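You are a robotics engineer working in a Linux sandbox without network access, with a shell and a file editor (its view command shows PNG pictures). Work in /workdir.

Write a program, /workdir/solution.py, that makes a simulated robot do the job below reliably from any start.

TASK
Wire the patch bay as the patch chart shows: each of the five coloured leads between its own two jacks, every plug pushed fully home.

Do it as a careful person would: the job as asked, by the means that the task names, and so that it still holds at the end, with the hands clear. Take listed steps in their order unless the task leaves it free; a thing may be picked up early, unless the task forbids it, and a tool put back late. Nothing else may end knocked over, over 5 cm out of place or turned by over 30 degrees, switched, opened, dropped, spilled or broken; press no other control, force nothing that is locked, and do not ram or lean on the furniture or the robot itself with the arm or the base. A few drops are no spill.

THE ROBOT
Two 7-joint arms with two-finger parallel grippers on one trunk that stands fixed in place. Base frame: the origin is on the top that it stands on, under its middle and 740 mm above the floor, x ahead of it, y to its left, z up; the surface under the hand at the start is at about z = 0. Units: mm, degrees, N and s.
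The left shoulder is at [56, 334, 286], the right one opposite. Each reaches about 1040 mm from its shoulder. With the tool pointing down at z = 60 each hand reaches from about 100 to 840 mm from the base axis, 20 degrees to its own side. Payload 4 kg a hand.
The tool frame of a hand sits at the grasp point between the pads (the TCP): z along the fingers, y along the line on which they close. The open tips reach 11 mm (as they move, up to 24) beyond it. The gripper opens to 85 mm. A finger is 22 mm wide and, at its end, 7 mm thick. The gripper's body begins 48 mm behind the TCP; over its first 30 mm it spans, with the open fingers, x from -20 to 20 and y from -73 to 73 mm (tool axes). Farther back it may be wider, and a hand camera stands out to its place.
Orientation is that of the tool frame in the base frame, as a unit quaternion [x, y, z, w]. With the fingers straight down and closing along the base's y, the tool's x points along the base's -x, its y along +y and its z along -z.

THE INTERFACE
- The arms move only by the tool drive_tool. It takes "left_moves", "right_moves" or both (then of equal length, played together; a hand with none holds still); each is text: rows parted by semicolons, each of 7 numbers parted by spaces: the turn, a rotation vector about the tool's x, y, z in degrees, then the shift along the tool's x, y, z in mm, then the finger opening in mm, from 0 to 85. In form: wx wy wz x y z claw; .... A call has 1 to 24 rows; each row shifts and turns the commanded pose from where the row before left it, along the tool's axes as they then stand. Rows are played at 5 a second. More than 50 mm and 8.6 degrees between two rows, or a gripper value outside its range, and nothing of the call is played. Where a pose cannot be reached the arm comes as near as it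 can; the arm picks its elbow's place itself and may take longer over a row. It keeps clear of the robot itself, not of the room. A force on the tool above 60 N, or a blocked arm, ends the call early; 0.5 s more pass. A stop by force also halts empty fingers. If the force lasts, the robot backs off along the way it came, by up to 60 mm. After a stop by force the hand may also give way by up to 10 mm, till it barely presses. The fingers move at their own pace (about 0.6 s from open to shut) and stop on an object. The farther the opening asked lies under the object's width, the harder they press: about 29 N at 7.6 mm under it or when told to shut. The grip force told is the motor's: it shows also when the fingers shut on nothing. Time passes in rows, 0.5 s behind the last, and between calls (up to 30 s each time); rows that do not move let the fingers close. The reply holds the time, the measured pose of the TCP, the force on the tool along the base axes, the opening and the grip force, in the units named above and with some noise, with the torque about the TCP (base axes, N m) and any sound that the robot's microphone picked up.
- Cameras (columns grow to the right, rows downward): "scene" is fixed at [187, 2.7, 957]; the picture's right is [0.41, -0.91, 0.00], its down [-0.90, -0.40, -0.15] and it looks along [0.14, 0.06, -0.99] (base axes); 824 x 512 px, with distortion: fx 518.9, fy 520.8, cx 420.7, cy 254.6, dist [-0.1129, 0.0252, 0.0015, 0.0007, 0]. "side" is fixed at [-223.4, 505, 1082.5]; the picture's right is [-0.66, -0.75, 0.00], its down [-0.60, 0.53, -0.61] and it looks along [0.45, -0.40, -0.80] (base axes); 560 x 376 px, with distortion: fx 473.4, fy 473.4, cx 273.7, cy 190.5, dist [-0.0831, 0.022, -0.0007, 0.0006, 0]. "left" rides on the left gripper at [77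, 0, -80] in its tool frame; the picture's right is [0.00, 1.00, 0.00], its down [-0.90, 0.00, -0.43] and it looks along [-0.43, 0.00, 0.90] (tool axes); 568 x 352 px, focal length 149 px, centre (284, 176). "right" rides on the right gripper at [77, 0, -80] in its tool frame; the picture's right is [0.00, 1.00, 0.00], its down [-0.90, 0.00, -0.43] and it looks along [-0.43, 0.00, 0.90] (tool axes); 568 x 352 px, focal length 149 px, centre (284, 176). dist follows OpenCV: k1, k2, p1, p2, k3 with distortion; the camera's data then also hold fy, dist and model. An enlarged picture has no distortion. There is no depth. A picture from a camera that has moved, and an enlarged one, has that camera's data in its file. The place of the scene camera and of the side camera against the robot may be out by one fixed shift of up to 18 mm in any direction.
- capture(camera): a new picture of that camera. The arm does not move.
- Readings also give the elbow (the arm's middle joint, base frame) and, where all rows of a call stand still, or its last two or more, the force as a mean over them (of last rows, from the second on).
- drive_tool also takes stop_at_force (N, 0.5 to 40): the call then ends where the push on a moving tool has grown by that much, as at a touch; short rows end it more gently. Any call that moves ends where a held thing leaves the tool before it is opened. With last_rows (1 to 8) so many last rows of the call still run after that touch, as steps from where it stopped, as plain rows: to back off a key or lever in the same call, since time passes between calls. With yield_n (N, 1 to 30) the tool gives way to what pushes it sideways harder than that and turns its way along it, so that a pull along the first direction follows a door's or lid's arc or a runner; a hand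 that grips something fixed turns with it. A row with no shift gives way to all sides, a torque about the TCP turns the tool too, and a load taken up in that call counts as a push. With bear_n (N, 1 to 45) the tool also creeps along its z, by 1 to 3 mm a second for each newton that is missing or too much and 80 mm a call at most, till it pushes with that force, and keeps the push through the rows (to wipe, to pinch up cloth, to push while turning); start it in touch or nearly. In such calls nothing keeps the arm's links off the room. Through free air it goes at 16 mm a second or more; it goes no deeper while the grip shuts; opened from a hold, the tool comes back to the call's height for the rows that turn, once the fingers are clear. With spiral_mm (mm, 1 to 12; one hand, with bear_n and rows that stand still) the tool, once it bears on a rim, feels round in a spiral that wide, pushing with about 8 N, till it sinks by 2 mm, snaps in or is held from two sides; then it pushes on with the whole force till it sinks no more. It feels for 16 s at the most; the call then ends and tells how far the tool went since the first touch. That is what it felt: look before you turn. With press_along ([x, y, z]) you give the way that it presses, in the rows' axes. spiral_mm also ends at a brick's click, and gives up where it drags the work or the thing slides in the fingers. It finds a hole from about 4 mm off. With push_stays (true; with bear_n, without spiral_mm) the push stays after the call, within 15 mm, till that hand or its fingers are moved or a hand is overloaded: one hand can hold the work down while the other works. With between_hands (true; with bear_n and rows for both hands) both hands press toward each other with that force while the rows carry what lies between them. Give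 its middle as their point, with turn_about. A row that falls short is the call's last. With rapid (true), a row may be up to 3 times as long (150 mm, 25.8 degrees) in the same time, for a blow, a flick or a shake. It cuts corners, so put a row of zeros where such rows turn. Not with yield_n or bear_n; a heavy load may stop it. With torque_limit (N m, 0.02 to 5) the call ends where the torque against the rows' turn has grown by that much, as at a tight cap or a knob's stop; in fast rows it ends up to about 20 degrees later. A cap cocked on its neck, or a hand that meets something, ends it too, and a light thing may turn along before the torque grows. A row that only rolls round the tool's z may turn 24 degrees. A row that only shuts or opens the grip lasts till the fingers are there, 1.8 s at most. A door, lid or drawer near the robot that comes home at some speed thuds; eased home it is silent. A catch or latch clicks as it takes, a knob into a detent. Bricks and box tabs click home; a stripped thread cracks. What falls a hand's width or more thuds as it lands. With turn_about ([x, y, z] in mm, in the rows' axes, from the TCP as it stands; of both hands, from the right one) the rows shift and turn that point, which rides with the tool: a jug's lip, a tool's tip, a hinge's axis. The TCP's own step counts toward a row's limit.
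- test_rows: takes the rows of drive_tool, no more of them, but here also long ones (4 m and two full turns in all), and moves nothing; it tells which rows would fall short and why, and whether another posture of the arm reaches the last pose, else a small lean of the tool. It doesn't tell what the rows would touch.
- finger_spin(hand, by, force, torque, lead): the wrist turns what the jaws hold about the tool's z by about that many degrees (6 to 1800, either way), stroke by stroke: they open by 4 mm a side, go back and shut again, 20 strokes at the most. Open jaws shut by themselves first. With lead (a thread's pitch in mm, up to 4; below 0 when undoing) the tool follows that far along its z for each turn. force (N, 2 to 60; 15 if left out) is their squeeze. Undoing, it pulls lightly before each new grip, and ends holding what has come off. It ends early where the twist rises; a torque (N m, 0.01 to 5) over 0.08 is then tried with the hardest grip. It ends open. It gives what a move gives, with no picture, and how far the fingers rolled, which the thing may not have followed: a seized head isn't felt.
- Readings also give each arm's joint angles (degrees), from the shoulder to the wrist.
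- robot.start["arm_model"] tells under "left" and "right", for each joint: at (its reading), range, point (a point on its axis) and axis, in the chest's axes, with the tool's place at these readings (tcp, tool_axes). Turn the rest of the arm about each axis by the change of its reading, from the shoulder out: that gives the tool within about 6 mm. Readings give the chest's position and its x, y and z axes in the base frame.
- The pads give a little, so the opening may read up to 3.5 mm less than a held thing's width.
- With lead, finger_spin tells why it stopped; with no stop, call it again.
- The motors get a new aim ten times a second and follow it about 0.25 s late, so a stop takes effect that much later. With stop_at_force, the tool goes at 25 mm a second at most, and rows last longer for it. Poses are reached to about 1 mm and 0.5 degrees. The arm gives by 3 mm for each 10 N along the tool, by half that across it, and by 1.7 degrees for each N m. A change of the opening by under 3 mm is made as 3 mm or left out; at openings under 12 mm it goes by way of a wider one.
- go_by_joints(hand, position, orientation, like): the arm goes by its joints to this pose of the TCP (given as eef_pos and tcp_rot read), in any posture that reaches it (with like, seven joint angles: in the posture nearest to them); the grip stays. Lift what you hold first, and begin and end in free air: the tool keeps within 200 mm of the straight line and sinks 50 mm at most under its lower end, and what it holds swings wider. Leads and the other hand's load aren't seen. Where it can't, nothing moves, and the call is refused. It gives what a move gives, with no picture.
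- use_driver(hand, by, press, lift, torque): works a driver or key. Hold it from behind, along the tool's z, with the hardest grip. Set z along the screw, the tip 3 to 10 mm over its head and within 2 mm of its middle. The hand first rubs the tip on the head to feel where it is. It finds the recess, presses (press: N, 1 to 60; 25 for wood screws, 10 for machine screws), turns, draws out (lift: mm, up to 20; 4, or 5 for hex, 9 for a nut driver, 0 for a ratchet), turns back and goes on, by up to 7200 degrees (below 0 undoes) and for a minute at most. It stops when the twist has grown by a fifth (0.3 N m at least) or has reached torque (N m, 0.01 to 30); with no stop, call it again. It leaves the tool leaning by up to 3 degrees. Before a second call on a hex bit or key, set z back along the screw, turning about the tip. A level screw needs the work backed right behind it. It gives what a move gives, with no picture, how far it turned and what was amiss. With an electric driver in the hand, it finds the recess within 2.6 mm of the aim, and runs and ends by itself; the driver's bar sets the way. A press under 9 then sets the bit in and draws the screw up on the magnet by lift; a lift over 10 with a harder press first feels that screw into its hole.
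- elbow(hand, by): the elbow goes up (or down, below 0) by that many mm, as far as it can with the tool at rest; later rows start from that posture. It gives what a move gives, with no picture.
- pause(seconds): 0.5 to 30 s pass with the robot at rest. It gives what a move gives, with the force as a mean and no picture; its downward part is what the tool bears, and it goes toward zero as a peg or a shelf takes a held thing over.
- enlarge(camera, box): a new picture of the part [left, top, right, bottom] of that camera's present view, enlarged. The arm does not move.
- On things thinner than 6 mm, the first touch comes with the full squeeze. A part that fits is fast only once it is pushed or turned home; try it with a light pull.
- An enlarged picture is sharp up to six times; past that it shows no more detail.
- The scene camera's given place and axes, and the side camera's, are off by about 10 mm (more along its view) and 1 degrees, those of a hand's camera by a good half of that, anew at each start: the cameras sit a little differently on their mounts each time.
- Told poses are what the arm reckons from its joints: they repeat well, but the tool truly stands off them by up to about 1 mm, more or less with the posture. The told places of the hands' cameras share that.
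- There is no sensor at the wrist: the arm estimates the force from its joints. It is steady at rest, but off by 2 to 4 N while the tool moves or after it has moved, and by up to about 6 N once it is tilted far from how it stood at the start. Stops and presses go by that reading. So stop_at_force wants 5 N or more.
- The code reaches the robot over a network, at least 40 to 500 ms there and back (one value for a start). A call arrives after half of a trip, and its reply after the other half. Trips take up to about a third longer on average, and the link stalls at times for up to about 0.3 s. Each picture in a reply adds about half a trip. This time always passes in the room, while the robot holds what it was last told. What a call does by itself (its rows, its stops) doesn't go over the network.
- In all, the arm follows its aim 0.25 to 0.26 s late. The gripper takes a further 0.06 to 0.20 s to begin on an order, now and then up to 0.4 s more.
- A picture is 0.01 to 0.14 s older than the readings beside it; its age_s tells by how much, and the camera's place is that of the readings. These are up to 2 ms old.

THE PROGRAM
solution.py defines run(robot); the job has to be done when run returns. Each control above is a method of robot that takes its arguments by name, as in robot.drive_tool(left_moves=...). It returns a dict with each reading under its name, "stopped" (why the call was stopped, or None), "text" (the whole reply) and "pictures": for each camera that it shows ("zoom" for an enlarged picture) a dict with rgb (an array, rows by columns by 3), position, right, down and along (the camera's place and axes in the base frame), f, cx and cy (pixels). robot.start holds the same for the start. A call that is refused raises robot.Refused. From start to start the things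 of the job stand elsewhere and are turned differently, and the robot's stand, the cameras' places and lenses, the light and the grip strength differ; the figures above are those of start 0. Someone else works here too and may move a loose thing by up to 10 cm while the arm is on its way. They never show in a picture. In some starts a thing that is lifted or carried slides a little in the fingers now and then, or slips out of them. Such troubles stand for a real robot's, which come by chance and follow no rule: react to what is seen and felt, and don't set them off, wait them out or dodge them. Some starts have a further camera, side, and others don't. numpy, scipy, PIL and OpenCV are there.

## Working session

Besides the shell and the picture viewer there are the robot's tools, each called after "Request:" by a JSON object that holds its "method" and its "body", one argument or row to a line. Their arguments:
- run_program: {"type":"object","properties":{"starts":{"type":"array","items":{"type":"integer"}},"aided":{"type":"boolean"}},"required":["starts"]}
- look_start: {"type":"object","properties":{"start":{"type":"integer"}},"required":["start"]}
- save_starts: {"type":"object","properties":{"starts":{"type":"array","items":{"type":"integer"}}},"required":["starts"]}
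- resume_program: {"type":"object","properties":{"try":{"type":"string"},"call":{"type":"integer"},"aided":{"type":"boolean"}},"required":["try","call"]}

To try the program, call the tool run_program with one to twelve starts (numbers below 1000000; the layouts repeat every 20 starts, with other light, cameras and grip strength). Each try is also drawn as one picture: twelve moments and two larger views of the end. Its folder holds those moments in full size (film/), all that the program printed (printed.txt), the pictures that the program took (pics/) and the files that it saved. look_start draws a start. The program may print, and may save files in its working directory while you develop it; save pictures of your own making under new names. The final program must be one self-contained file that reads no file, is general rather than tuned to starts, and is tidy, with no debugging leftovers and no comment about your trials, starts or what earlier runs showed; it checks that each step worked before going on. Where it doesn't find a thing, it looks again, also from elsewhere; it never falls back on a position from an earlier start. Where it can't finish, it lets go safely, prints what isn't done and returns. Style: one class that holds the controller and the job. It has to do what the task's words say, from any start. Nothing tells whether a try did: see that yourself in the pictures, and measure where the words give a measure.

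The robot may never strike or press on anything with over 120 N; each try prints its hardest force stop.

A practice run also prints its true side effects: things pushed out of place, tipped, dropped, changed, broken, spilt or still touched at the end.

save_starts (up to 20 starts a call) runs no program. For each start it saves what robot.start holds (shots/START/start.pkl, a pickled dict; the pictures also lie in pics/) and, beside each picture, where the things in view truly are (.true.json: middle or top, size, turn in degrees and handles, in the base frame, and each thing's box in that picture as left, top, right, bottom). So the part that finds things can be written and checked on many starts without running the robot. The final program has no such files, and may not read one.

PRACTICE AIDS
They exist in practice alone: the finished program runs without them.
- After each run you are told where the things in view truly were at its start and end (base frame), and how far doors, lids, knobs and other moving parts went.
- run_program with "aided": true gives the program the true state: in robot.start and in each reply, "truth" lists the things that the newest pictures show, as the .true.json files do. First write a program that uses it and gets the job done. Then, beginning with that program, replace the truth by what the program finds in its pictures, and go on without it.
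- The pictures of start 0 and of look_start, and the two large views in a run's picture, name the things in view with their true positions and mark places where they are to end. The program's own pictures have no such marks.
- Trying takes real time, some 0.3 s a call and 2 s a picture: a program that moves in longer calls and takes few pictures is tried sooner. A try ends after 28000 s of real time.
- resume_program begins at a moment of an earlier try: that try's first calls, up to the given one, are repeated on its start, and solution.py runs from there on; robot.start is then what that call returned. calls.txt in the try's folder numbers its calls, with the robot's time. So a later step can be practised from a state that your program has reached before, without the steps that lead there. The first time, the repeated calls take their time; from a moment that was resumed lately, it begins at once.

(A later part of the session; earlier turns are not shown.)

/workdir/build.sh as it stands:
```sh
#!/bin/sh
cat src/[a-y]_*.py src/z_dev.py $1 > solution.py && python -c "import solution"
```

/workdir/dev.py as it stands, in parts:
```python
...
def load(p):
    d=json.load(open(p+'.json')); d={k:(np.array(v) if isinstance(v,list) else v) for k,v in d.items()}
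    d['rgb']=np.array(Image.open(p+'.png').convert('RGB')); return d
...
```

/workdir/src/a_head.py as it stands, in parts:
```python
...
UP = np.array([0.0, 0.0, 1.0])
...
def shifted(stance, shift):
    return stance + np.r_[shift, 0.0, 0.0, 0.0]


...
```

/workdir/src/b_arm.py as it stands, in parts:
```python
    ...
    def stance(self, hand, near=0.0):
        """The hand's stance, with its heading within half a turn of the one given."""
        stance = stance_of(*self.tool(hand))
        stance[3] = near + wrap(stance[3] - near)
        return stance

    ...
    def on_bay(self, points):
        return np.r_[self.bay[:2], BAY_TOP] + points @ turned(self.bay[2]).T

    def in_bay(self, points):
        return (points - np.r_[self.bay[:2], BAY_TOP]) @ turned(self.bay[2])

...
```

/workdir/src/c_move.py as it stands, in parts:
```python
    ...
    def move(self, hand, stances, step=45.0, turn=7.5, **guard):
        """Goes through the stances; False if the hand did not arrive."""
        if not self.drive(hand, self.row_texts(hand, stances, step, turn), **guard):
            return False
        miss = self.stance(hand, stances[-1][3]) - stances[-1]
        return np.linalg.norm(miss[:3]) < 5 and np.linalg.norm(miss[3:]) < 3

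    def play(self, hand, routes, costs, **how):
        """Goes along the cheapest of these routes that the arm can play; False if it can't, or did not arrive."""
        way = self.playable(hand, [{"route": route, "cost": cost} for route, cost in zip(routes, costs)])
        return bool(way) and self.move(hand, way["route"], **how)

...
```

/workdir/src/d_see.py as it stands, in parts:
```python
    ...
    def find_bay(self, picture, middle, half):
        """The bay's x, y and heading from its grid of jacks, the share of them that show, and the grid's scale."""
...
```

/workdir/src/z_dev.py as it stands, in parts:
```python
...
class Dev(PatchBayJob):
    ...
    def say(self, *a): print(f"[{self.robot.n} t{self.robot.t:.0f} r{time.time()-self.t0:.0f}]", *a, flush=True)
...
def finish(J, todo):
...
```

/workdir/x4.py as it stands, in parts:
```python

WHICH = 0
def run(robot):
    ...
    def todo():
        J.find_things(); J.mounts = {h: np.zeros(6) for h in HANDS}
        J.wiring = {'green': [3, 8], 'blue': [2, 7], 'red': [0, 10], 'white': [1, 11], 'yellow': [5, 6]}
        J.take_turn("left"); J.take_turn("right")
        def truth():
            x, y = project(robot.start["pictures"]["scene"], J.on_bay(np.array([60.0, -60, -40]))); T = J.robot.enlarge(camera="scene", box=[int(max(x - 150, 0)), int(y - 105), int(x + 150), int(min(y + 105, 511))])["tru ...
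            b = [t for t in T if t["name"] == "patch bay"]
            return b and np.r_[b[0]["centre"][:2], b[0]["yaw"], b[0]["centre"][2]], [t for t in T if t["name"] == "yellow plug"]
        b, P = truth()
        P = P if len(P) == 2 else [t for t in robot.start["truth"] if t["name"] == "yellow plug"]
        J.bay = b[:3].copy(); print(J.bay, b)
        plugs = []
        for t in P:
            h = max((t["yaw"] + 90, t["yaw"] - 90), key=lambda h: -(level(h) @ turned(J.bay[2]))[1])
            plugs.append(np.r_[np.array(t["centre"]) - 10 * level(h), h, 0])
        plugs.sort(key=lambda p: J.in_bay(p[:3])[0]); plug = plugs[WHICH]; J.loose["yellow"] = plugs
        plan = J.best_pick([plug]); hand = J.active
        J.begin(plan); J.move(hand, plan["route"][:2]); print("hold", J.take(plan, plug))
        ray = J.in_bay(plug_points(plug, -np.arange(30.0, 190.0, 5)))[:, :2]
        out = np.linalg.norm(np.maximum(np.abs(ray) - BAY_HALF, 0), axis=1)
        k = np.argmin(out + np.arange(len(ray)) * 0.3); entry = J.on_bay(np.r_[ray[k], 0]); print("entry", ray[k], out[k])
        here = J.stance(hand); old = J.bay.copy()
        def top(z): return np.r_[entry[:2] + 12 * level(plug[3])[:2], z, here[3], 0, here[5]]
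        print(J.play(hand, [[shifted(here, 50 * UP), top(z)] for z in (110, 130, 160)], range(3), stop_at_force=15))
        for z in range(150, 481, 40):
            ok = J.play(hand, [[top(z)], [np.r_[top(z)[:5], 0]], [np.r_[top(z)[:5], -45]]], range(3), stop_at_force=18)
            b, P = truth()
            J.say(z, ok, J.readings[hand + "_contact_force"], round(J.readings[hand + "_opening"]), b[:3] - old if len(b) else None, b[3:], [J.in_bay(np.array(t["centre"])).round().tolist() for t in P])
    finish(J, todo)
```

```bash
cd /workdir; python - <<'E'
s=open('x4.py').read()
i=s.index('        def truth():'); j=s.index('        plugs = []')
s=s[:i]+'''        def truth():
            r = J.robot.capture(camera="scene"); b, share, _ = J.find_bay(r["pictures"]["scene"], J.bay[:2], (110, 110))
            return np.r_[b, share], [t for t in r["truth"] if t["name"] == "yellow plug"]
        b0, P = truth()
        P = P if len(P) == 2 else [t for t in robot.start["truth"] if t["name"] == "yellow plug"]
        BB = pickle.load(open("/workdir/bays.pkl", "rb")); J.bay = np.array(min((BB[i] for i in (0, 6, 8, 10, 13, 16, 17)), key=lambda b: np.linalg.norm(b - J.bay)), float); print(J.bay, b0)
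'''+s[j:]
s=s.replace("old = J.bay.copy()","old = b0[:3]")
open('x4.py','w').write(s)
E
./build.sh x4.py; python -c "
import pickle; B=pickle.load(open('/workdir/bays.pkl','rb')); print([B[i] for i in (0, 6, 8, 10, 13, 16, 17)])"
```

```text
[array([302.  ,  43.25, -90.5 ]), array([311.  ,  39.5 , -88.25]), array([ 376.25,  244.25, -139.25]), array([312.,  38., -86.]), array([ 383.,  243., -131.]), array([269. ,  32. , -87.5]), array([268.25,  99.5 , -87.5 ])]
```

Request:
{"method": "run_program", "body": {
  "starts": [10,16],
  "aided": true
}}

```text
start 10: the program ran to its end; ended at 65 s after 28 calls; force stops 0; side effects: pb case tipped; picture: runs/028_start10/film.png
truly, at the start (base frame, mm): red patch lead middle [408.0, 343.0, 3.0]; red plug middle [287.0, 359.0, 7.0], turned -88.0 degrees; red plug middle [288.0, 319.0, 7.0], turned -88.0 degrees; yellow patch lead middle [273.0, -88.0, 3.0]; yellow plug middle [152.0, -74.0, 7.0], turned -87.0 degrees; yellow plug middle [154.0, -114.0, 7.0], turned -87.0 degrees; blue patch lead middle [324.0, -189.0, 3.0]; blue plug middle [203.0, -182.0, 7.0], turned -84.0 degrees; blue plug middle [207.0, -222.0, 7.0], turned -84.0 degrees; green patch lead middle [431.0, 74.0, 3.0]; green plug middle [411.0, -47.0, 7.0], turned 0.0 degrees; green plug middle [451.0, -47.0, 7.0], turned 0.0 degrees; white patch lead middle [427.0, 240.0, 3.0]; white plug middle [324.0, 264.0, 7.0], turned -94.0 degrees; white plug middle [320.0, 224.0, 7.0], turned -94.0 degrees; patch bay middle [312.0, 38.0, 27.0], turned -86.0 degrees
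truly, at the end (base frame, mm): red patch lead middle [408.0, 343.0, 3.0]; red plug middle [287.0, 359.0, 7.0], turned -88.0 degrees; red plug middle [288.0, 319.0, 7.0], turned -88.0 degrees; yellow patch lead middle [187.0, 8.0, 13.0]; yellow plug middle [113.0, -31.0, 12.0], turned -46.0 degrees; yellow plug middle [67.0, -49.0, 7.0], turned -83.0 degrees; blue patch lead middle [324.0, -189.0, 3.0]; blue plug middle [203.0, -184.0, 7.0], turned -81.0 degrees; blue plug middle [207.0, -222.0, 7.0], turned -84.0 degrees; green patch lead middle [432.0, 72.0, 3.0]; green plug middle [411.0, -48.0, 7.0], turned 0.0 degrees; green plug middle [451.0, -48.0, 7.0], turned -1.0 degrees; white patch lead middle [427.0, 240.0, 3.0]; white plug middle [324.0, 264.0, 7.0], turned -94.0 degrees; white plug middle [320.0, 224.0, 7.0], turned -94.0 degrees; patch bay middle [289.0, 32.0, 67.0], turned -124.0 degrees
[302.   43.2 -90.5] [293.8  49.5 -86.    1. ]
[4 t21 r27]  pick right cost 1.5 angle 55.0 roll 0.0 head -86 
hold [-1.7  0.  22.7 55.   0. ]
entry [113.4 -64.1] 0.0
True
[12 t40 r56] 150 True [2.0, 1.5, -9.4] 14 [-5.2  1.2 -3. ] [0.8] [[115.0, -95.0, 81.0], [165.0, -149.0, -46.0]]
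[14 t44 r64] 190 True [1.8, 2.1, -8.0] 14 [-3.8 38.8 -1.5] [0.8] [[115.0, -96.0, 122.0], [222.0, -138.0, -46.0]]
[16 t46 r72] 230 True [3.0, 1.3, -11.8] 14 [-5.2  1.2 -3. ] [0.9] [[115.0, -97.0, 161.0], [223.0, -137.0, -46.0]]
[18 t50 r81] 270 True [3.1, 0.9, -12.3] 14 [18.8  2.8 -6. ] [0.5] [[115.0, -96.0, 201.0], [226.0, -137.0, -46.0]]
[20 t53 r90] 310 True [3.3, 3.0, -10.9] 14 [80.2 -0.2 -9. ] [0.3] [[116.0, -95.0, 241.0], [221.0, -127.0, -45.0]]
[22 t56 r98] 350 True [3.2, 1.0, -6.6] 14 [-44.2  77.8  -7.5] [0.1] [[114.0, -96.0, 283.0], [209.0, -120.0, -41.0]]
    !! call 23 heard: thud
stopped in row 1 (right hand): the held thing le
[24 t58 r106] 390 False [0.3, 1.0, 0.2] 0 [-99.8 100.2 -12. ] [0.1] [[78.0, -187.0, -40.0], [92.0, -233.0, -46.0]]
[26 t62 r111] 430 True [0.9, 1.1, 0.3] 0 [-98.2 103.2 -12. ] [0.1] [[76.0, -188.0, -41.0], [94.0, -234.0, -46.0]]
[28 t65 r115] 470 True [-0.4, 0.8, -0.7] 0 [-98.2 103.2 -12. ] [0.1] [[76.0, -188.0, -41.0], [94.0, -234.0, -46.0]]
[28 t65 r115] END seated 0 places 0

start 16: the program ran to its end; ended at 65 s after 28 calls; force stops 0; side effects: pb yellow lead a is still touched; picture: runs/028_start16/film.png
truly, at the start (base frame, mm): red patch lead middle [402.0, 354.0, 3.0]; red plug middle [280.0, 361.0, 7.0], turned -84.0 degrees; red plug middle [285.0, 321.0, 7.0], turned -84.0 degrees; yellow patch lead middle [233.0, -109.0, 3.0]; yellow plug middle [111.0, -107.0, 7.0], turned -81.0 degrees; yellow plug middle [117.0, -147.0, 7.0], turned -82.0 degrees; blue patch lead middle [416.0, -313.0, 3.0]; blue plug middle [328.0, -228.0, 7.0], turned -125.0 degrees; blue plug middle [306.0, -261.0, 7.0], turned -125.0 degrees; green patch lead middle [453.0, 53.0, 3.0]; green plug middle [388.0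, -47.0, 7.0], turned -30.0 degrees; green plug middle [423.0, -67.0, 7.0], turned -30.0 degrees; white patch lead middle [426.0, 237.0, 3.0]; white plug middle [324.0, 282.0, 7.0], turned -83.0 degrees; white plug middle [329.0, 242.0, 7.0], turned -83.0 degrees; patch chart middle [585.0, 111.0, 133.0], turned -89.0 degrees
truly, at the end (base frame, mm): red patch lead middle [402.0, 354.0, 3.0]; red plug middle [280.0, 361.0, 7.0], turned -84.0 degrees; red plug middle [285.0, 321.0, 7.0], turned -84.0 degrees; yellow patch lead middle [253.0, -81.0, 270.0]; yellow plug middle [190.0, -95.0, 447.0], turned -75.0 degrees; yellow plug middle [261.0, -108.0, 77.0], turned 21.0 degrees; blue patch lead middle [416.0, -313.0, 3.0]; blue plug middle [328.0, -228.0, 7.0], turned -125.0 degrees; blue plug middle [306.0, -261.0, 7.0], turned -125.0 degrees; green patch lead middle [453.0, 53.0, 3.0]; green plug middle [388.0, -47.0, 7.0], turned -30.0 degrees; green plug middle [423.0, -67.0, 7.0], turned -30.0 degrees; white patch lead middle [426.0, 237.0, 3.0]; white plug middle [324.0, 282.0, 7.0], turned -83.0 degrees; white plug middle [329.0, 242.0, 7.0], turned -83.0 degrees
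[269.   32.  -87.5] [267.5  25.5 -87.5   1. ]
[4 t20 r28]  pick right cost 1.5 angle 55.0 roll 0.0 head -84 
hold [-1.7  0.  22.7 55.   0. ]
entry [120.7 -64.6] 0.0
True
[12 t40 r55] 150 True [0.2, 1.4, -8.3] 14 [ 1.5 -1.   1.5] [0.9] [[125.0, -97.0, 82.0], [177.0, -181.0, -46.0]]
[14 t43 r63] 190 True [0.7, 0.9, -9.7] 14 [ 4.5 -1.   3. ] [0.9] [[125.0, -97.0, 123.0], [194.0, -210.0, -46.0]]
[16 t46 r69] 230 True [1.0, 0.8, -7.1] 14 [10.5 -4.   6. ] [0.9] [[124.0, -95.0, 164.0], [322.0, -74.0, -45.0]]
[18 t49 r76] 270 True [-0.1, 1.9, -2.4] 14 [12. -4.  6.] [0.9] [[124.0, -96.0, 202.0], [286.0, -28.0, -46.0]]
[20 t52 r82] 310 True [-0.5, 0.9, -1.5] 14 [10.5 -4.   6. ] [0.9] [[125.0, -96.0, 242.0], [241.0, -34.0, -40.0]]
[22 t55 r88] 350 True [-1.6, 0.9, -1.5] 14 [10.5 -4.   6. ] [1.] [[124.0, -96.0, 283.0], [247.0, -35.0, -30.0]]
[24 t58 r94] 390 True [-0.1, 0.7, -1.6] 14 [12. -4.  6.] [1.] [[125.0, -97.0, 323.0], [218.0, -47.0, -22.0]]
[26 t61 r100] 430 True [0.2, -0.3, -0.8] 14 [12. -4.  6.] [1.] [[122.0, -84.0, 354.0], [148.0, -21.0, -15.0]]
[28 t64 r106] 470 True [0.5, -0.8, -2.1] 14 [12. -4.  6.] [1.] [[123.0, -84.0, 394.0], [140.0, -14.0, 24.0]]
[28 t64 r106] END seated 0 places 0
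```

```bash
cd /workdir; ls runs/028_start10/film runs/028_start10/pics | head -60; python - <<'E'
from PIL import Image; import glob, numpy as np
fs=sorted(glob.glob('/workdir/runs/028_start10/pics/*scene.png'))[-10:]
ims=[Image.open(f).crop((330,200,650,480)).resize((480,420),Image.BICUBIC) for f in fs[:8]]
W=Image.new('RGB',(1920,840))
for k,im in enumerate(ims): W.paste(im,(480*(k%4),420*(k//4)))
W.save('/workdir/v/a.png'); print(fs)
E
```

```text
runs/028_start10/film:
00_0s.png
01_13s.png
02_27s.png
03_33s.png
04_38s.png
05_44s.png
06_47s.png
07_53s.png
08_56s.png
09_59s.png
10_65s.png
11_65s.png

runs/028_start10/pics:
000_left.json
000_left.png
000_right.json
000_right.png
000_scene.json
000_scene.png
000_side.json
000_side.png
004_scene.json
004_scene.png
016_scene.json
016_scene.png
018_scene.json
018_scene.png
020_scene.json
020_scene.png
022_scene.json
022_scene.png
024_scene.json
024_scene.png
026_scene.json
026_scene.png
028_scene.json
028_scene.png
030_scene.json
030_scene.png
032_scene.json
032_scene.png
['/workdir/runs/028_start10/pics/004_scene.png', '/workdir/runs/028_start10/pics/016_scene.png', '/workdir/runs/028_start10/pics/018_scene.png', '/workdir/runs/028_start10/pics/020_scene.png', '/workdir/runs/028_start10/pics/022_scene.png', '/workdir/runs/028_start10/pics/024_scene.png', '/workdir/runs/028_start10/pics/026_scene.png', '/workdir/runs/028_start10/pics/028_scene.png', '/workdir/runs/028_start10/pics/030_scene.png', '/workdir/runs/028_start10/pics/032_scene.png']
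```

View /workdir/v/a.png

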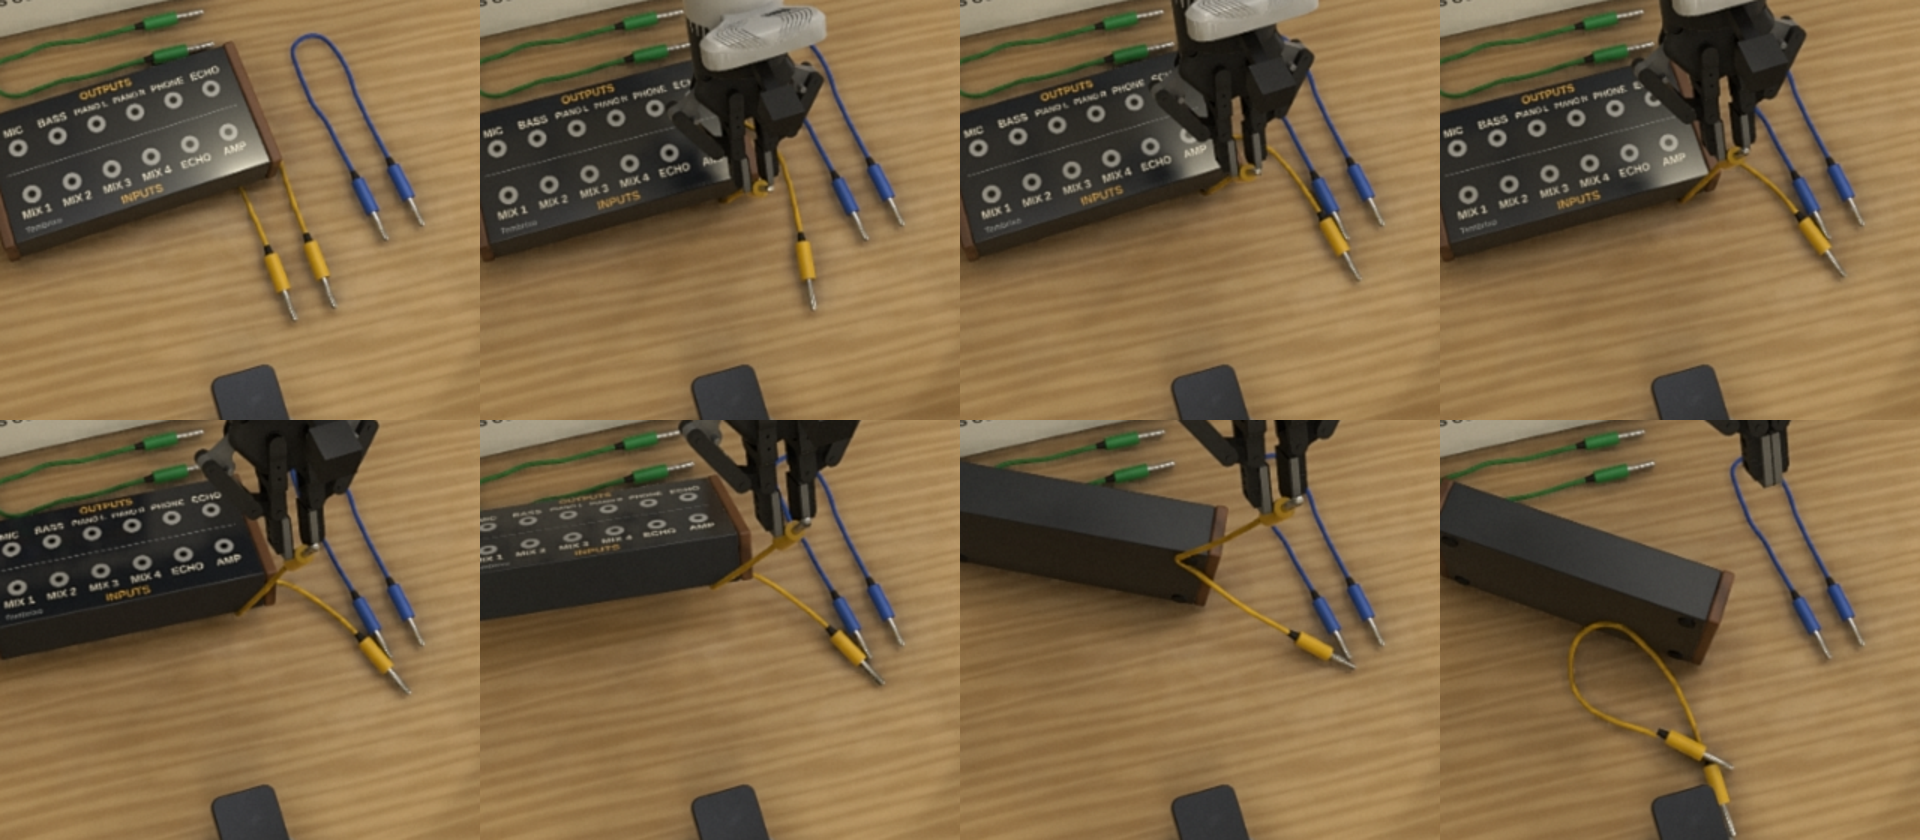

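View /workdir/runs/028_start10/film.png

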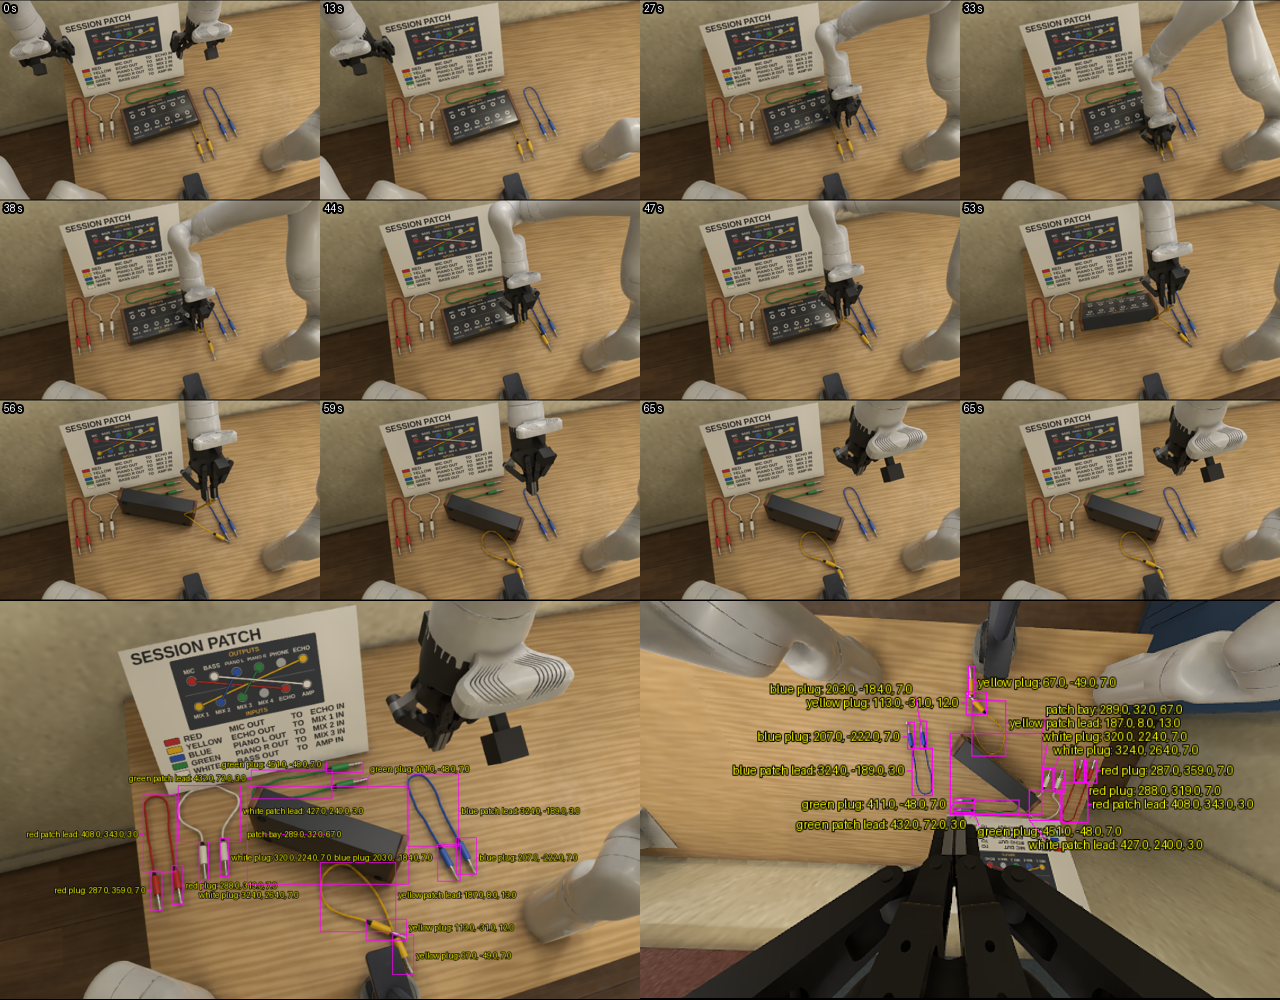

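```bash
cd /workdir; python - <<'E'
s=open('x4.py').read()
i=s.index('        ray = J.in_bay'); j=s.index('    finish(J, todo)')
s=s[:i]+'''        here = J.stance(hand); old = b0[:3]
        def show(tag, ok):
            b, P = truth()
            J.say(tag, ok, J.readings[hand + "_contact_force"], round(J.readings[hand + "_opening"]), b[:3] - old, b[3:], [J.in_bay(np.array(t["centre"])).round().tolist() for t in P])
        def at(x, y, z): return [[np.r_[J.on_bay(np.array([x, y, z - 53.0])), here[3] + t, 0, sl]] for t in (40, 0, 80) for sl in (20, 0)]
        J.move(hand, [shifted(here, 45 * UP)]); show("up", 1)
        for x in range(180, 461, 35):
            ok = J.play(hand, at(x, -130, 70), range(6), stop_at_force=12); show(x, ok)
            if np.linalg.norm(J.readings[hand + "_contact_force"]) > 11: break
'''+s[j:]
s=s.replace("WHICH = 0","WHICH = 1").replace("(0, 6, 8, 10, 13, 16, 17)","(8, 10, 13, 16, 17)")
open('x5.py','w').write(s)
E
./build.sh x5.py
```

```text
(no output)
```

Request:
{"method": "run_program", "body": {
  "starts": [10,16],
  "aided": true
}}

```text
start 10: the program ran to its end; ended at 58 s after 25 calls; force stops 0; side effects: pb yellow lead b is still touched; picture: runs/029_start10/film.png
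truly, at the start (base frame, mm): red patch lead middle [408.0, 343.0, 3.0]; red plug middle [287.0, 359.0, 7.0], turned -88.0 degrees; red plug middle [288.0, 319.0, 7.0], turned -88.0 degrees; yellow patch lead middle [273.0, -88.0, 3.0]; yellow plug middle [152.0, -74.0, 7.0], turned -87.0 degrees; yellow plug middle [154.0, -114.0, 7.0], turned -87.0 degrees; blue patch lead middle [324.0, -189.0, 3.0]; blue plug middle [203.0, -182.0, 7.0], turned -84.0 degrees; blue plug middle [207.0, -222.0, 7.0], turned -84.0 degrees; green patch lead middle [431.0, 74.0, 3.0]; green plug middle [411.0, -47.0, 7.0], turned 0.0 degrees; green plug middle [451.0, -47.0, 7.0], turned 0.0 degrees; white patch lead middle [427.0, 240.0, 3.0]; white plug middle [324.0, 264.0, 7.0], turned -94.0 degrees; white plug middle [320.0, 224.0, 7.0], turned -94.0 degrees; patch bay middle [312.0, 38.0, 27.0], turned -86.0 degrees
truly, at the end (base frame, mm): red patch lead middle [408.0, 343.0, 3.0]; red plug middle [287.0, 359.0, 7.0], turned -88.0 degrees; red plug middle [288.0, 319.0, 7.0], turned -88.0 degrees; yellow patch lead middle [246.0, -180.0, 18.0]; yellow plug middle [161.0, -39.0, 7.0], turned -107.0 degrees; yellow plug middle [198.0, -371.0, 49.0], turned -45.0 degrees; blue patch lead middle [324.0, -189.0, 3.0]; blue plug middle [203.0, -182.0, 7.0], turned -84.0 degrees; blue plug middle [207.0, -222.0, 7.0], turned -84.0 degrees; green patch lead middle [431.0, 74.0, 3.0]; green plug middle [411.0, -47.0, 7.0], turned 0.0 degrees; green plug middle [451.0, -47.0, 7.0], turned 0.0 degrees; white patch lead middle [427.0, 240.0, 3.0]; white plug middle [324.0, 264.0, 7.0], turned -94.0 degrees; white plug middle [320.0, 224.0, 7.0], turned -94.0 degrees; patch bay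 middle [305.0, 19.0, 27.0], turned -86.0 degrees
[312.  38. -86.] [293.8  49.5 -86.    1. ]
[4 t23 r33]  pick right cost 1.7 angle 66.0 roll 0.0 head -91 
hold [ 0.9  0.  22.2 66.   0. ]
[11 t37 r49] up 1 [1.9, 1.7, -0.5] 14 [ 0.2 -1.   0. ] [1.] [[101.0, -167.0, -46.0], [141.0, -167.0, -1.0]]
[13 t40 r57] 180 True [0.6, 1.0, -0.1] 14 [ 0.2 -1.   0. ] [1.] [[101.0, -167.0, -46.0], [191.0, -146.0, -5.0]]
[15 t43 r63] 215 True [2.7, 1.9, -0.3] 14 [ 0.2 -1.   0. ] [1.] [[101.0, -167.0, -46.0], [225.0, -144.0, -4.0]]
[17 t46 r70] 250 True [2.1, 3.3, -1.1] 14 [ 0.2 -1.   0. ] [1.] [[101.0, -167.0, -46.0], [262.0, -145.0, -4.0]]
[19 t49 r76] 285 True [1.9, 4.1, -0.8] 14 [ 0.2 -1.   0. ] [1.] [[101.0, -167.0, -46.0], [297.0, -145.0, -4.0]]
[21 t52 r83] 320 True [2.0, 4.3, -1.1] 14 [ 0.2 -1.   0. ] [1.] [[100.0, -167.0, -46.0], [332.0, -143.0, -3.0]]
[23 t55 r90] 355 True [2.6, 8.2, -0.8] 14 [ 0.2 -1.   0. ] [1.] [[99.0, -167.0, -46.0], [366.0, -144.0, -4.0]]
[25 t58 r99] 390 True [3.6, 11.7, -2.9] 14 [ -7.2 -19.    0. ] [1.] [[66.0, -156.0, -46.0], [399.0, -142.0, -4.0]]
[25 t58 r99] END seated 0 places 0

start 16: the program ran to its end; ended at 48 s after 23 calls; force stops 0; side effects: pb yellow lead b is still touched; picture: runs/029_start16/film.png
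truly, at the start (base frame, mm): red patch lead middle [402.0, 354.0, 3.0]; red plug middle [280.0, 361.0, 7.0], turned -84.0 degrees; red plug middle [285.0, 321.0, 7.0], turned -84.0 degrees; yellow patch lead middle [233.0, -109.0, 3.0]; yellow plug middle [111.0, -107.0, 7.0], turned -81.0 degrees; yellow plug middle [117.0, -147.0, 7.0], turned -82.0 degrees; blue patch lead middle [416.0, -313.0, 3.0]; blue plug middle [328.0, -228.0, 7.0], turned -125.0 degrees; blue plug middle [306.0, -261.0, 7.0], turned -125.0 degrees; green patch lead middle [453.0, 53.0, 3.0]; green plug middle [388.0, -47.0, 7.0], turned -30.0 degrees; green plug middle [423.0, -67.0, 7.0], turned -30.0 degrees; white patch lead middle [426.0, 237.0, 3.0]; white plug middle [324.0, 282.0, 7.0], turned -83.0 degrees; white plug middle [329.0, 242.0, 7.0], turned -83.0 degrees; patch chart middle [585.0, 111.0, 133.0], turned -89.0 degrees
truly, at the end (base frame, mm): red patch lead middle [402.0, 354.0, 3.0]; red plug middle [280.0, 361.0, 7.0], turned -84.0 degrees; red plug middle [285.0, 321.0, 7.0], turned -84.0 degrees; yellow patch lead middle [226.0, -123.0, 18.0]; yellow plug middle [111.0, -107.0, 7.0], turned -81.0 degrees; yellow plug middle [138.0, -235.0, 46.0], turned -42.0 degrees; blue patch lead middle [416.0, -313.0, 3.0]; blue plug middle [328.0, -228.0, 7.0], turned -125.0 degrees; blue plug middle [306.0, -261.0, 7.0], turned -125.0 degrees; green patch lead middle [453.0, 53.0, 3.0]; green plug middle [388.0, -47.0, 7.0], turned -30.0 degrees; green plug middle [423.0, -67.0, 7.0], turned -30.0 degrees; white patch lead middle [426.0, 237.0, 3.0]; white plug middle [324.0, 282.0, 7.0], turned -83.0 degrees; white plug middle [329.0, 242.0, 7.0], turned -83.0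 degrees; patch bay middle [268.0, 38.0, 27.0], turned -88.0 degrees
[269.   32.  -87.5] [267.5  25.5 -87.5   1. ]
[4 t23 r31]  pick right cost 0.7 angle 55.0 roll 0.0 head -84 
hold [-1.7  0.  22.7 55.   0. ]
[11 t35 r47] up 1 [-0.2, 1.7, -1.4] 14 [0.  0.5 1.5] [1.] [[132.0, -164.0, -46.0], [173.0, -160.0, -1.0]]
[13 t38 r53] 180 True [-1.2, 0.1, -0.7] 14 [0.  0.5 0. ] [1.] [[132.0, -164.0, -46.0], [191.0, -142.0, -8.0]]
[15 t41 r60] 215 True [1.8, 1.8, -2.1] 14 [0.  0.5 0. ] [1.] [[132.0, -164.0, -46.0], [227.0, -142.0, -7.0]]
[17 t44 r67] 250 True [1.4, 1.5, -2.2] 14 [0.  0.5 0. ] [1.] [[132.0, -164.0, -46.0], [261.0, -143.0, -7.0]]
[18 t44 r69] 285 False [1.4, 1.5, -2.2] 14 [0.  0.5 0. ] [1.] [[132.0, -164.0, -46.0], [261.0, -143.0, -7.0]]
[19 t44 r72] 320 False [1.4, 1.5, -2.2] 14 [0.  0.5 0. ] [1.] [[132.0, -164.0, -46.0], [261.0, -143.0, -7.0]]
[20 t44 r74] 355 False [1.4, 1.5, -2.2] 14 [0.  0.5 0. ] [1.] [[132.0, -164.0, -46.0], [261.0, -143.0, -7.0]]
[21 t44 r76] 390 False [1.4, 1.5, -2.2] 14 [0.  0.5 0. ] [1.] [[132.0, -164.0, -46.0], [261.0, -143.0, -7.0]]
[22 t44 r78] 425 False [1.4, 1.5, -2.2] 14 [0.  0.5 0. ] [1.] [[132.0, -164.0, -46.0], [261.0, -143.0, -7.0]]
[23 t44 r81] 460 False [1.4, 1.5, -2.2] 14 [0.  0.5 0. ] [1.] [[132.0, -164.0, -46.0], [261.0, -143.0, -7.0]]
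[23 t44 r81] END seated 0 places 0
```

```bash
cd /workdir; cat /tmp/pall.txt | tail -150; ps aux | grep t_plan | head
```

```text
start 0
  order g0.1 b1.5 r0.2 w1.8 y0.5 42s
  green  l c0.6 a45 r0 h0 lift480 | show first l j8 c1.3 150/20 z165 s-45 sw | catch c0.6 20>20 a45  | in8 150  | in3 15  6s
  blue   r c0.9 a45 r0 h-92 lift480 | show first l j7 c3.5 48/150 z251 s-45 sw | catch c0.3 150>170 a45  | in7 150  | in2 75  4s
  red    l c1.1 a45 r0 h-90 lift280 | show first l j0 c1.6 165/20 z165 s-45 sw | catch c0.5 20>20 a45  | in0 165  | in10 30  7s
  white  r c4.2 a66 r4 h-108 lift360 | show first r j11 c2.8 30/133 z165 s-45 sw | catch c3.8 153>153 a45  | in11 30  | in1 105  5s
  yellow l c2.4 a55 r0 h-50 lift480 | show first l j6 c1.5 165/48 z245 s-45 sw | catch c1.4 28>28 a45  | in6 165  | in5 45  4s
start 1
  order w0.0 r0.6 g0.3 b0.7 y0.0 49s
  white  l c1.6 a55 r4 h-121 lift480 | show first l j1 c0.2 -150/33 z165 s-45 | catch c3.7 13>13 a45  | in1 -150  | in11 30  5s
  red    l c1.0 a45 r0 h-132 lift480 | show first l j0 c1.5 -135/33 z165 s-45 | catch c3.5 13>13 a45  | in0 -135  | in10 90  4s
  green  l c0.9 a45 r0 h-9 lift480 | show first l j8 c1.6 -135/60 z245 s-45 sw | catch c3.0 20>20 a45  | in8 -135  | in3 60  5s
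  blue   r c1.1 a45 r0 h-78 lift480 | show first r j2 c3.1 35/-105 z245 s-45 sw | catch c0.5 -105>-105 a45  | in2 75  | in7 -120  3s
  yellow l c1.3 a45 r0 h-85 lift480 | show first l j6 c1.6 -135/60 z245 s-45 sw | catch c2.9 20>20 a45  | in6 -135  | in5 60  3s
start 2
  order w0.1 r0.6 g0.3 b0.7 y0.1 62s
  white  l c2.2 a55 r0 h-84 lift480 | show first l j1 c0.3 -120/36 z165 s-45 | catch c3.3 -4>-4 a45  | in1 -120  | in11 15  5s
  red    l c0.5 a45 r0 h-107 lift480 | show first l j0 c1.1 -135/36 z245 s-45 | catch c3.8 16>16 a45  | in0 -135  | in10 90  5s
  green  l c2.0 a55 r0 h-25 lift480 | show first l j8 c2.5 -95/64 z245 s-45 sw | catch c3.4 24>24 a45  | in8 -135  | in3 60  6s
  blue   r c2.0 a66 r0 h-96 lift480 | show first r j2 c8.9 35/-101 z245 s-45 sw | catch c0.6 -101>-101 a45 | show first l j7 c1.0 -135/64 z245 s-45 | catch c4.3 24>24 a45  | in7 -135  | in2 90  5s
  yellow r c1.2 a45 r0 h-101 lift480 | show first r j5 c1.4 60/-128 z165 s-45 sw | catch c0.4 -128>-128 a45  | in5 60  | in6 -135  4s
start 3
  order g0.2 b2.1 y0.4 r3.2 w3.9 51s
  green  l c0.3 a45 r0 h-18 lift480 | show first l j8 c1.3 135/13 z165 s-45 sw | catch c0.8 13>13 a45  | in8 135  | in3 30  6s
  blue   r c0.8 a45 r0 h-107 lift480 | show first l j7 c4.2 13/120 z251 s-45 sw | catch c0.4 120>120 a45  | in7 120  | in2 75  3s
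  yellow r c1.3 a55 r0 h-100 lift420 | show first r j5 c1.5 15/126 z245 s-45 sw | catch c1.7 146>146 a45  | in5 15  | in6 120  3s
  red    l c0.9 a45 r0 h-91 lift480 | show first l j0 c4.9 135/13 z245 s-45 sw | catch c2.9 13>13 a35  | in0 135  | in10 30  4s
  white  l c0.5 a45 r0 h-91 lift480 | show first r j11 c5.8 126/15 z251 s-45 sw | catch c6.1 15>35 a45  | in11 15  | in1 105  6s
start 4
  order g0.1 b1.4 r0.3 w2.3 y0.8 47s
  green  l c1.7 a66 r0 h34 lift480 | show first r j8 c5.9 141/30 z183 s-45 sw | catch c0.7 30>30 a45  | in8 45  | in3 135  5s
  blue   r c0.9 a55 r0 h-79 lift480 | show first l j7 c3.7 29/150 z251 s-45 sw | catch c0.4 150>150 a45  | in7 150  | in2 75  5s
  red    l c0.5 a45 r0 h-55 lift480 | show first l j0 c1.8 165/29 z165 s-45 sw | catch c0.7 29>29 a45  | in0 165  | in10 45  4s
  white  l c2.0 a66 r0 h-66 lift480 | show first l j1 c8.5 -180/56 z165 s-10 sw | catch c2.9 16>56 a45  | in1 -180  | in11 60  4s
  yellow r c1.0 a45 r0 h-78 lift480 | show first r j5 c2.7 45/169 z245 s-45 sw | catch c2.0 169>169 a45  | in5 45  | in6 165  4s
start 5
  order w0.1 r0.5 g0.3 b1.5 y0.1 35s
  white  l c5.1 a90 r0 h-68 lift480 | show first l j1 c5.3 -120/34 z165 s-45 | catch c2.8 14>-6 a45 | show first r j11 c0.4 60/-103 z205 s-45 | catch c0.4 -103>-103 a45  | in11 60  | in1 -105  6s
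  red    l c0.5 a55 r0 h-90 lift480 | show first l j0 c1.3 -120/34 z245 s-45 | catch c3.7 14>14 a45  | in0 -120  | in10 90  4s
  green  l c1.2 a55 r0 h-1 lift480 | show first l j8 c1.6 -135/62 z245 s-45 sw | catch c3.1 22>22 a45  | in8 -135  | in3 60  6s
  blue   r c1.5 a55 r0 h-100 lift480 | show first r j2 c6.1 35/-103 z165 s-45 sw | catch c1.2 -103>-103 a45  | in2 75  | in7 -105  4s
  yellow l c1.0 a45 r0 h-97 lift480 | show first l j6 c0.9 -120/62 z245 s-45 sw | catch c3.3 22>22 a45  | in6 -120  | in5 60  3s
start 6
  order g0.1 b1.7 r0.1 w1.7 y0.6 36s
  green  r c2.0 a66 r0 h10 lift480 | show first r j3 c1.9 5/158 z165 s-45 sw | catch c0.5 158>158 a45  | in3 45  | in8 150  3s
  blue   l c1.6 a55 r0 h-88 lift480 | show first l j7 c3.8 -170/46 z245 s-45 sw | catch c5.2 6>6 a45  | in7 150  | in2 75  3s
  red    l c0.4 a45 r0 h-103 lift480 | show first l j0 c0.8 165/18 z245 s-45 sw | catch c0.6 18>18 a45  | in0 165  | in10 30  4s
  white  r c2.0 a55 r0 h-67 lift480 | show first r j11 c4.0 15/131 z165 s-10 sw | catch c3.8 151>131 a45  | in11 15  | in1 105  2s
  yellow l c2.3 a55 r0 h-74 lift480 | show first l j6 c1.7 165/46 z245 s-45 sw | catch c2.5 6>46 a45  | in6 165  | in5 45  3s
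start 7
  order g0.0 w0.1 r2.4 b0.9 y0.0 61s
  green  l c1.2 a45 r0 h3 lift480 | show first l j8 c1.3 -120/42 z165 s-45 sw | catch c4.0 2>42 a45  | in8 -120  | in3 45  8s
  white  l c1.6 a55 r0 h-78 lift480 | show first l j1 c0.3 -120/42 z245 s-45 | catch c4.7 22>22 a45  | in1 -120  | in11 30  10s
  red    l c0.1 a45 r0 h-100 lift480 | show first l j0 c3.7 -135/42 z245 s-45 | catch c5.9 22>2 a35  | in0 -135  | in10 75  9s
  blue   r c0.9 a45 r0 h-64 lift480 FAILED ValueError('too many PARKFAIL 8s
  yellow r c3.3 a55 r0 h-100 lift480 FAILED ValueError('too many  11s
start 9
  order b0.2 w0.3 y0.3 r3.4 g5.4 70s
  blue   r c1.0 a55 r0 h-74 lift480 | show first r j2 c1.8 30/133 z165 s-45 sw | catch c3.6 173>173 a45  | in2 30  | in7 135  5s
  white  l c1.2 a55 r0 h-120 lift480 | show first l j1 c1.1 150/20 z245 s-45 sw | catch c0.7 20>20 a45  | in1 150  | in11 45  7s
  yellow r c1.4 a55 r0 h-84 lift480 | show first r j5 c1.7 30/133 z165 s-45 sw | catch c2.9 173>153 a45  | in5 30  | in6 135  6s
  red    l c0.9 a45 r0 h-106 lift360 | show first l j10 c5.8 135/20 z245 s-45 sw | catch c2.2 20>40 a45  | in10 120  | in0 90  4s
  green  l c1.3 a55 r0 h18 lift480 | show first l j3 c7.2 145/-62 z245 s-45 sw | catch c3.9 -62>-42 a35  | in3 105  | in8 -60  5s
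start 11
agent     7417  0.0  0.0   4320  2660 ?        S    19:41   0:00 grep t_plan
```

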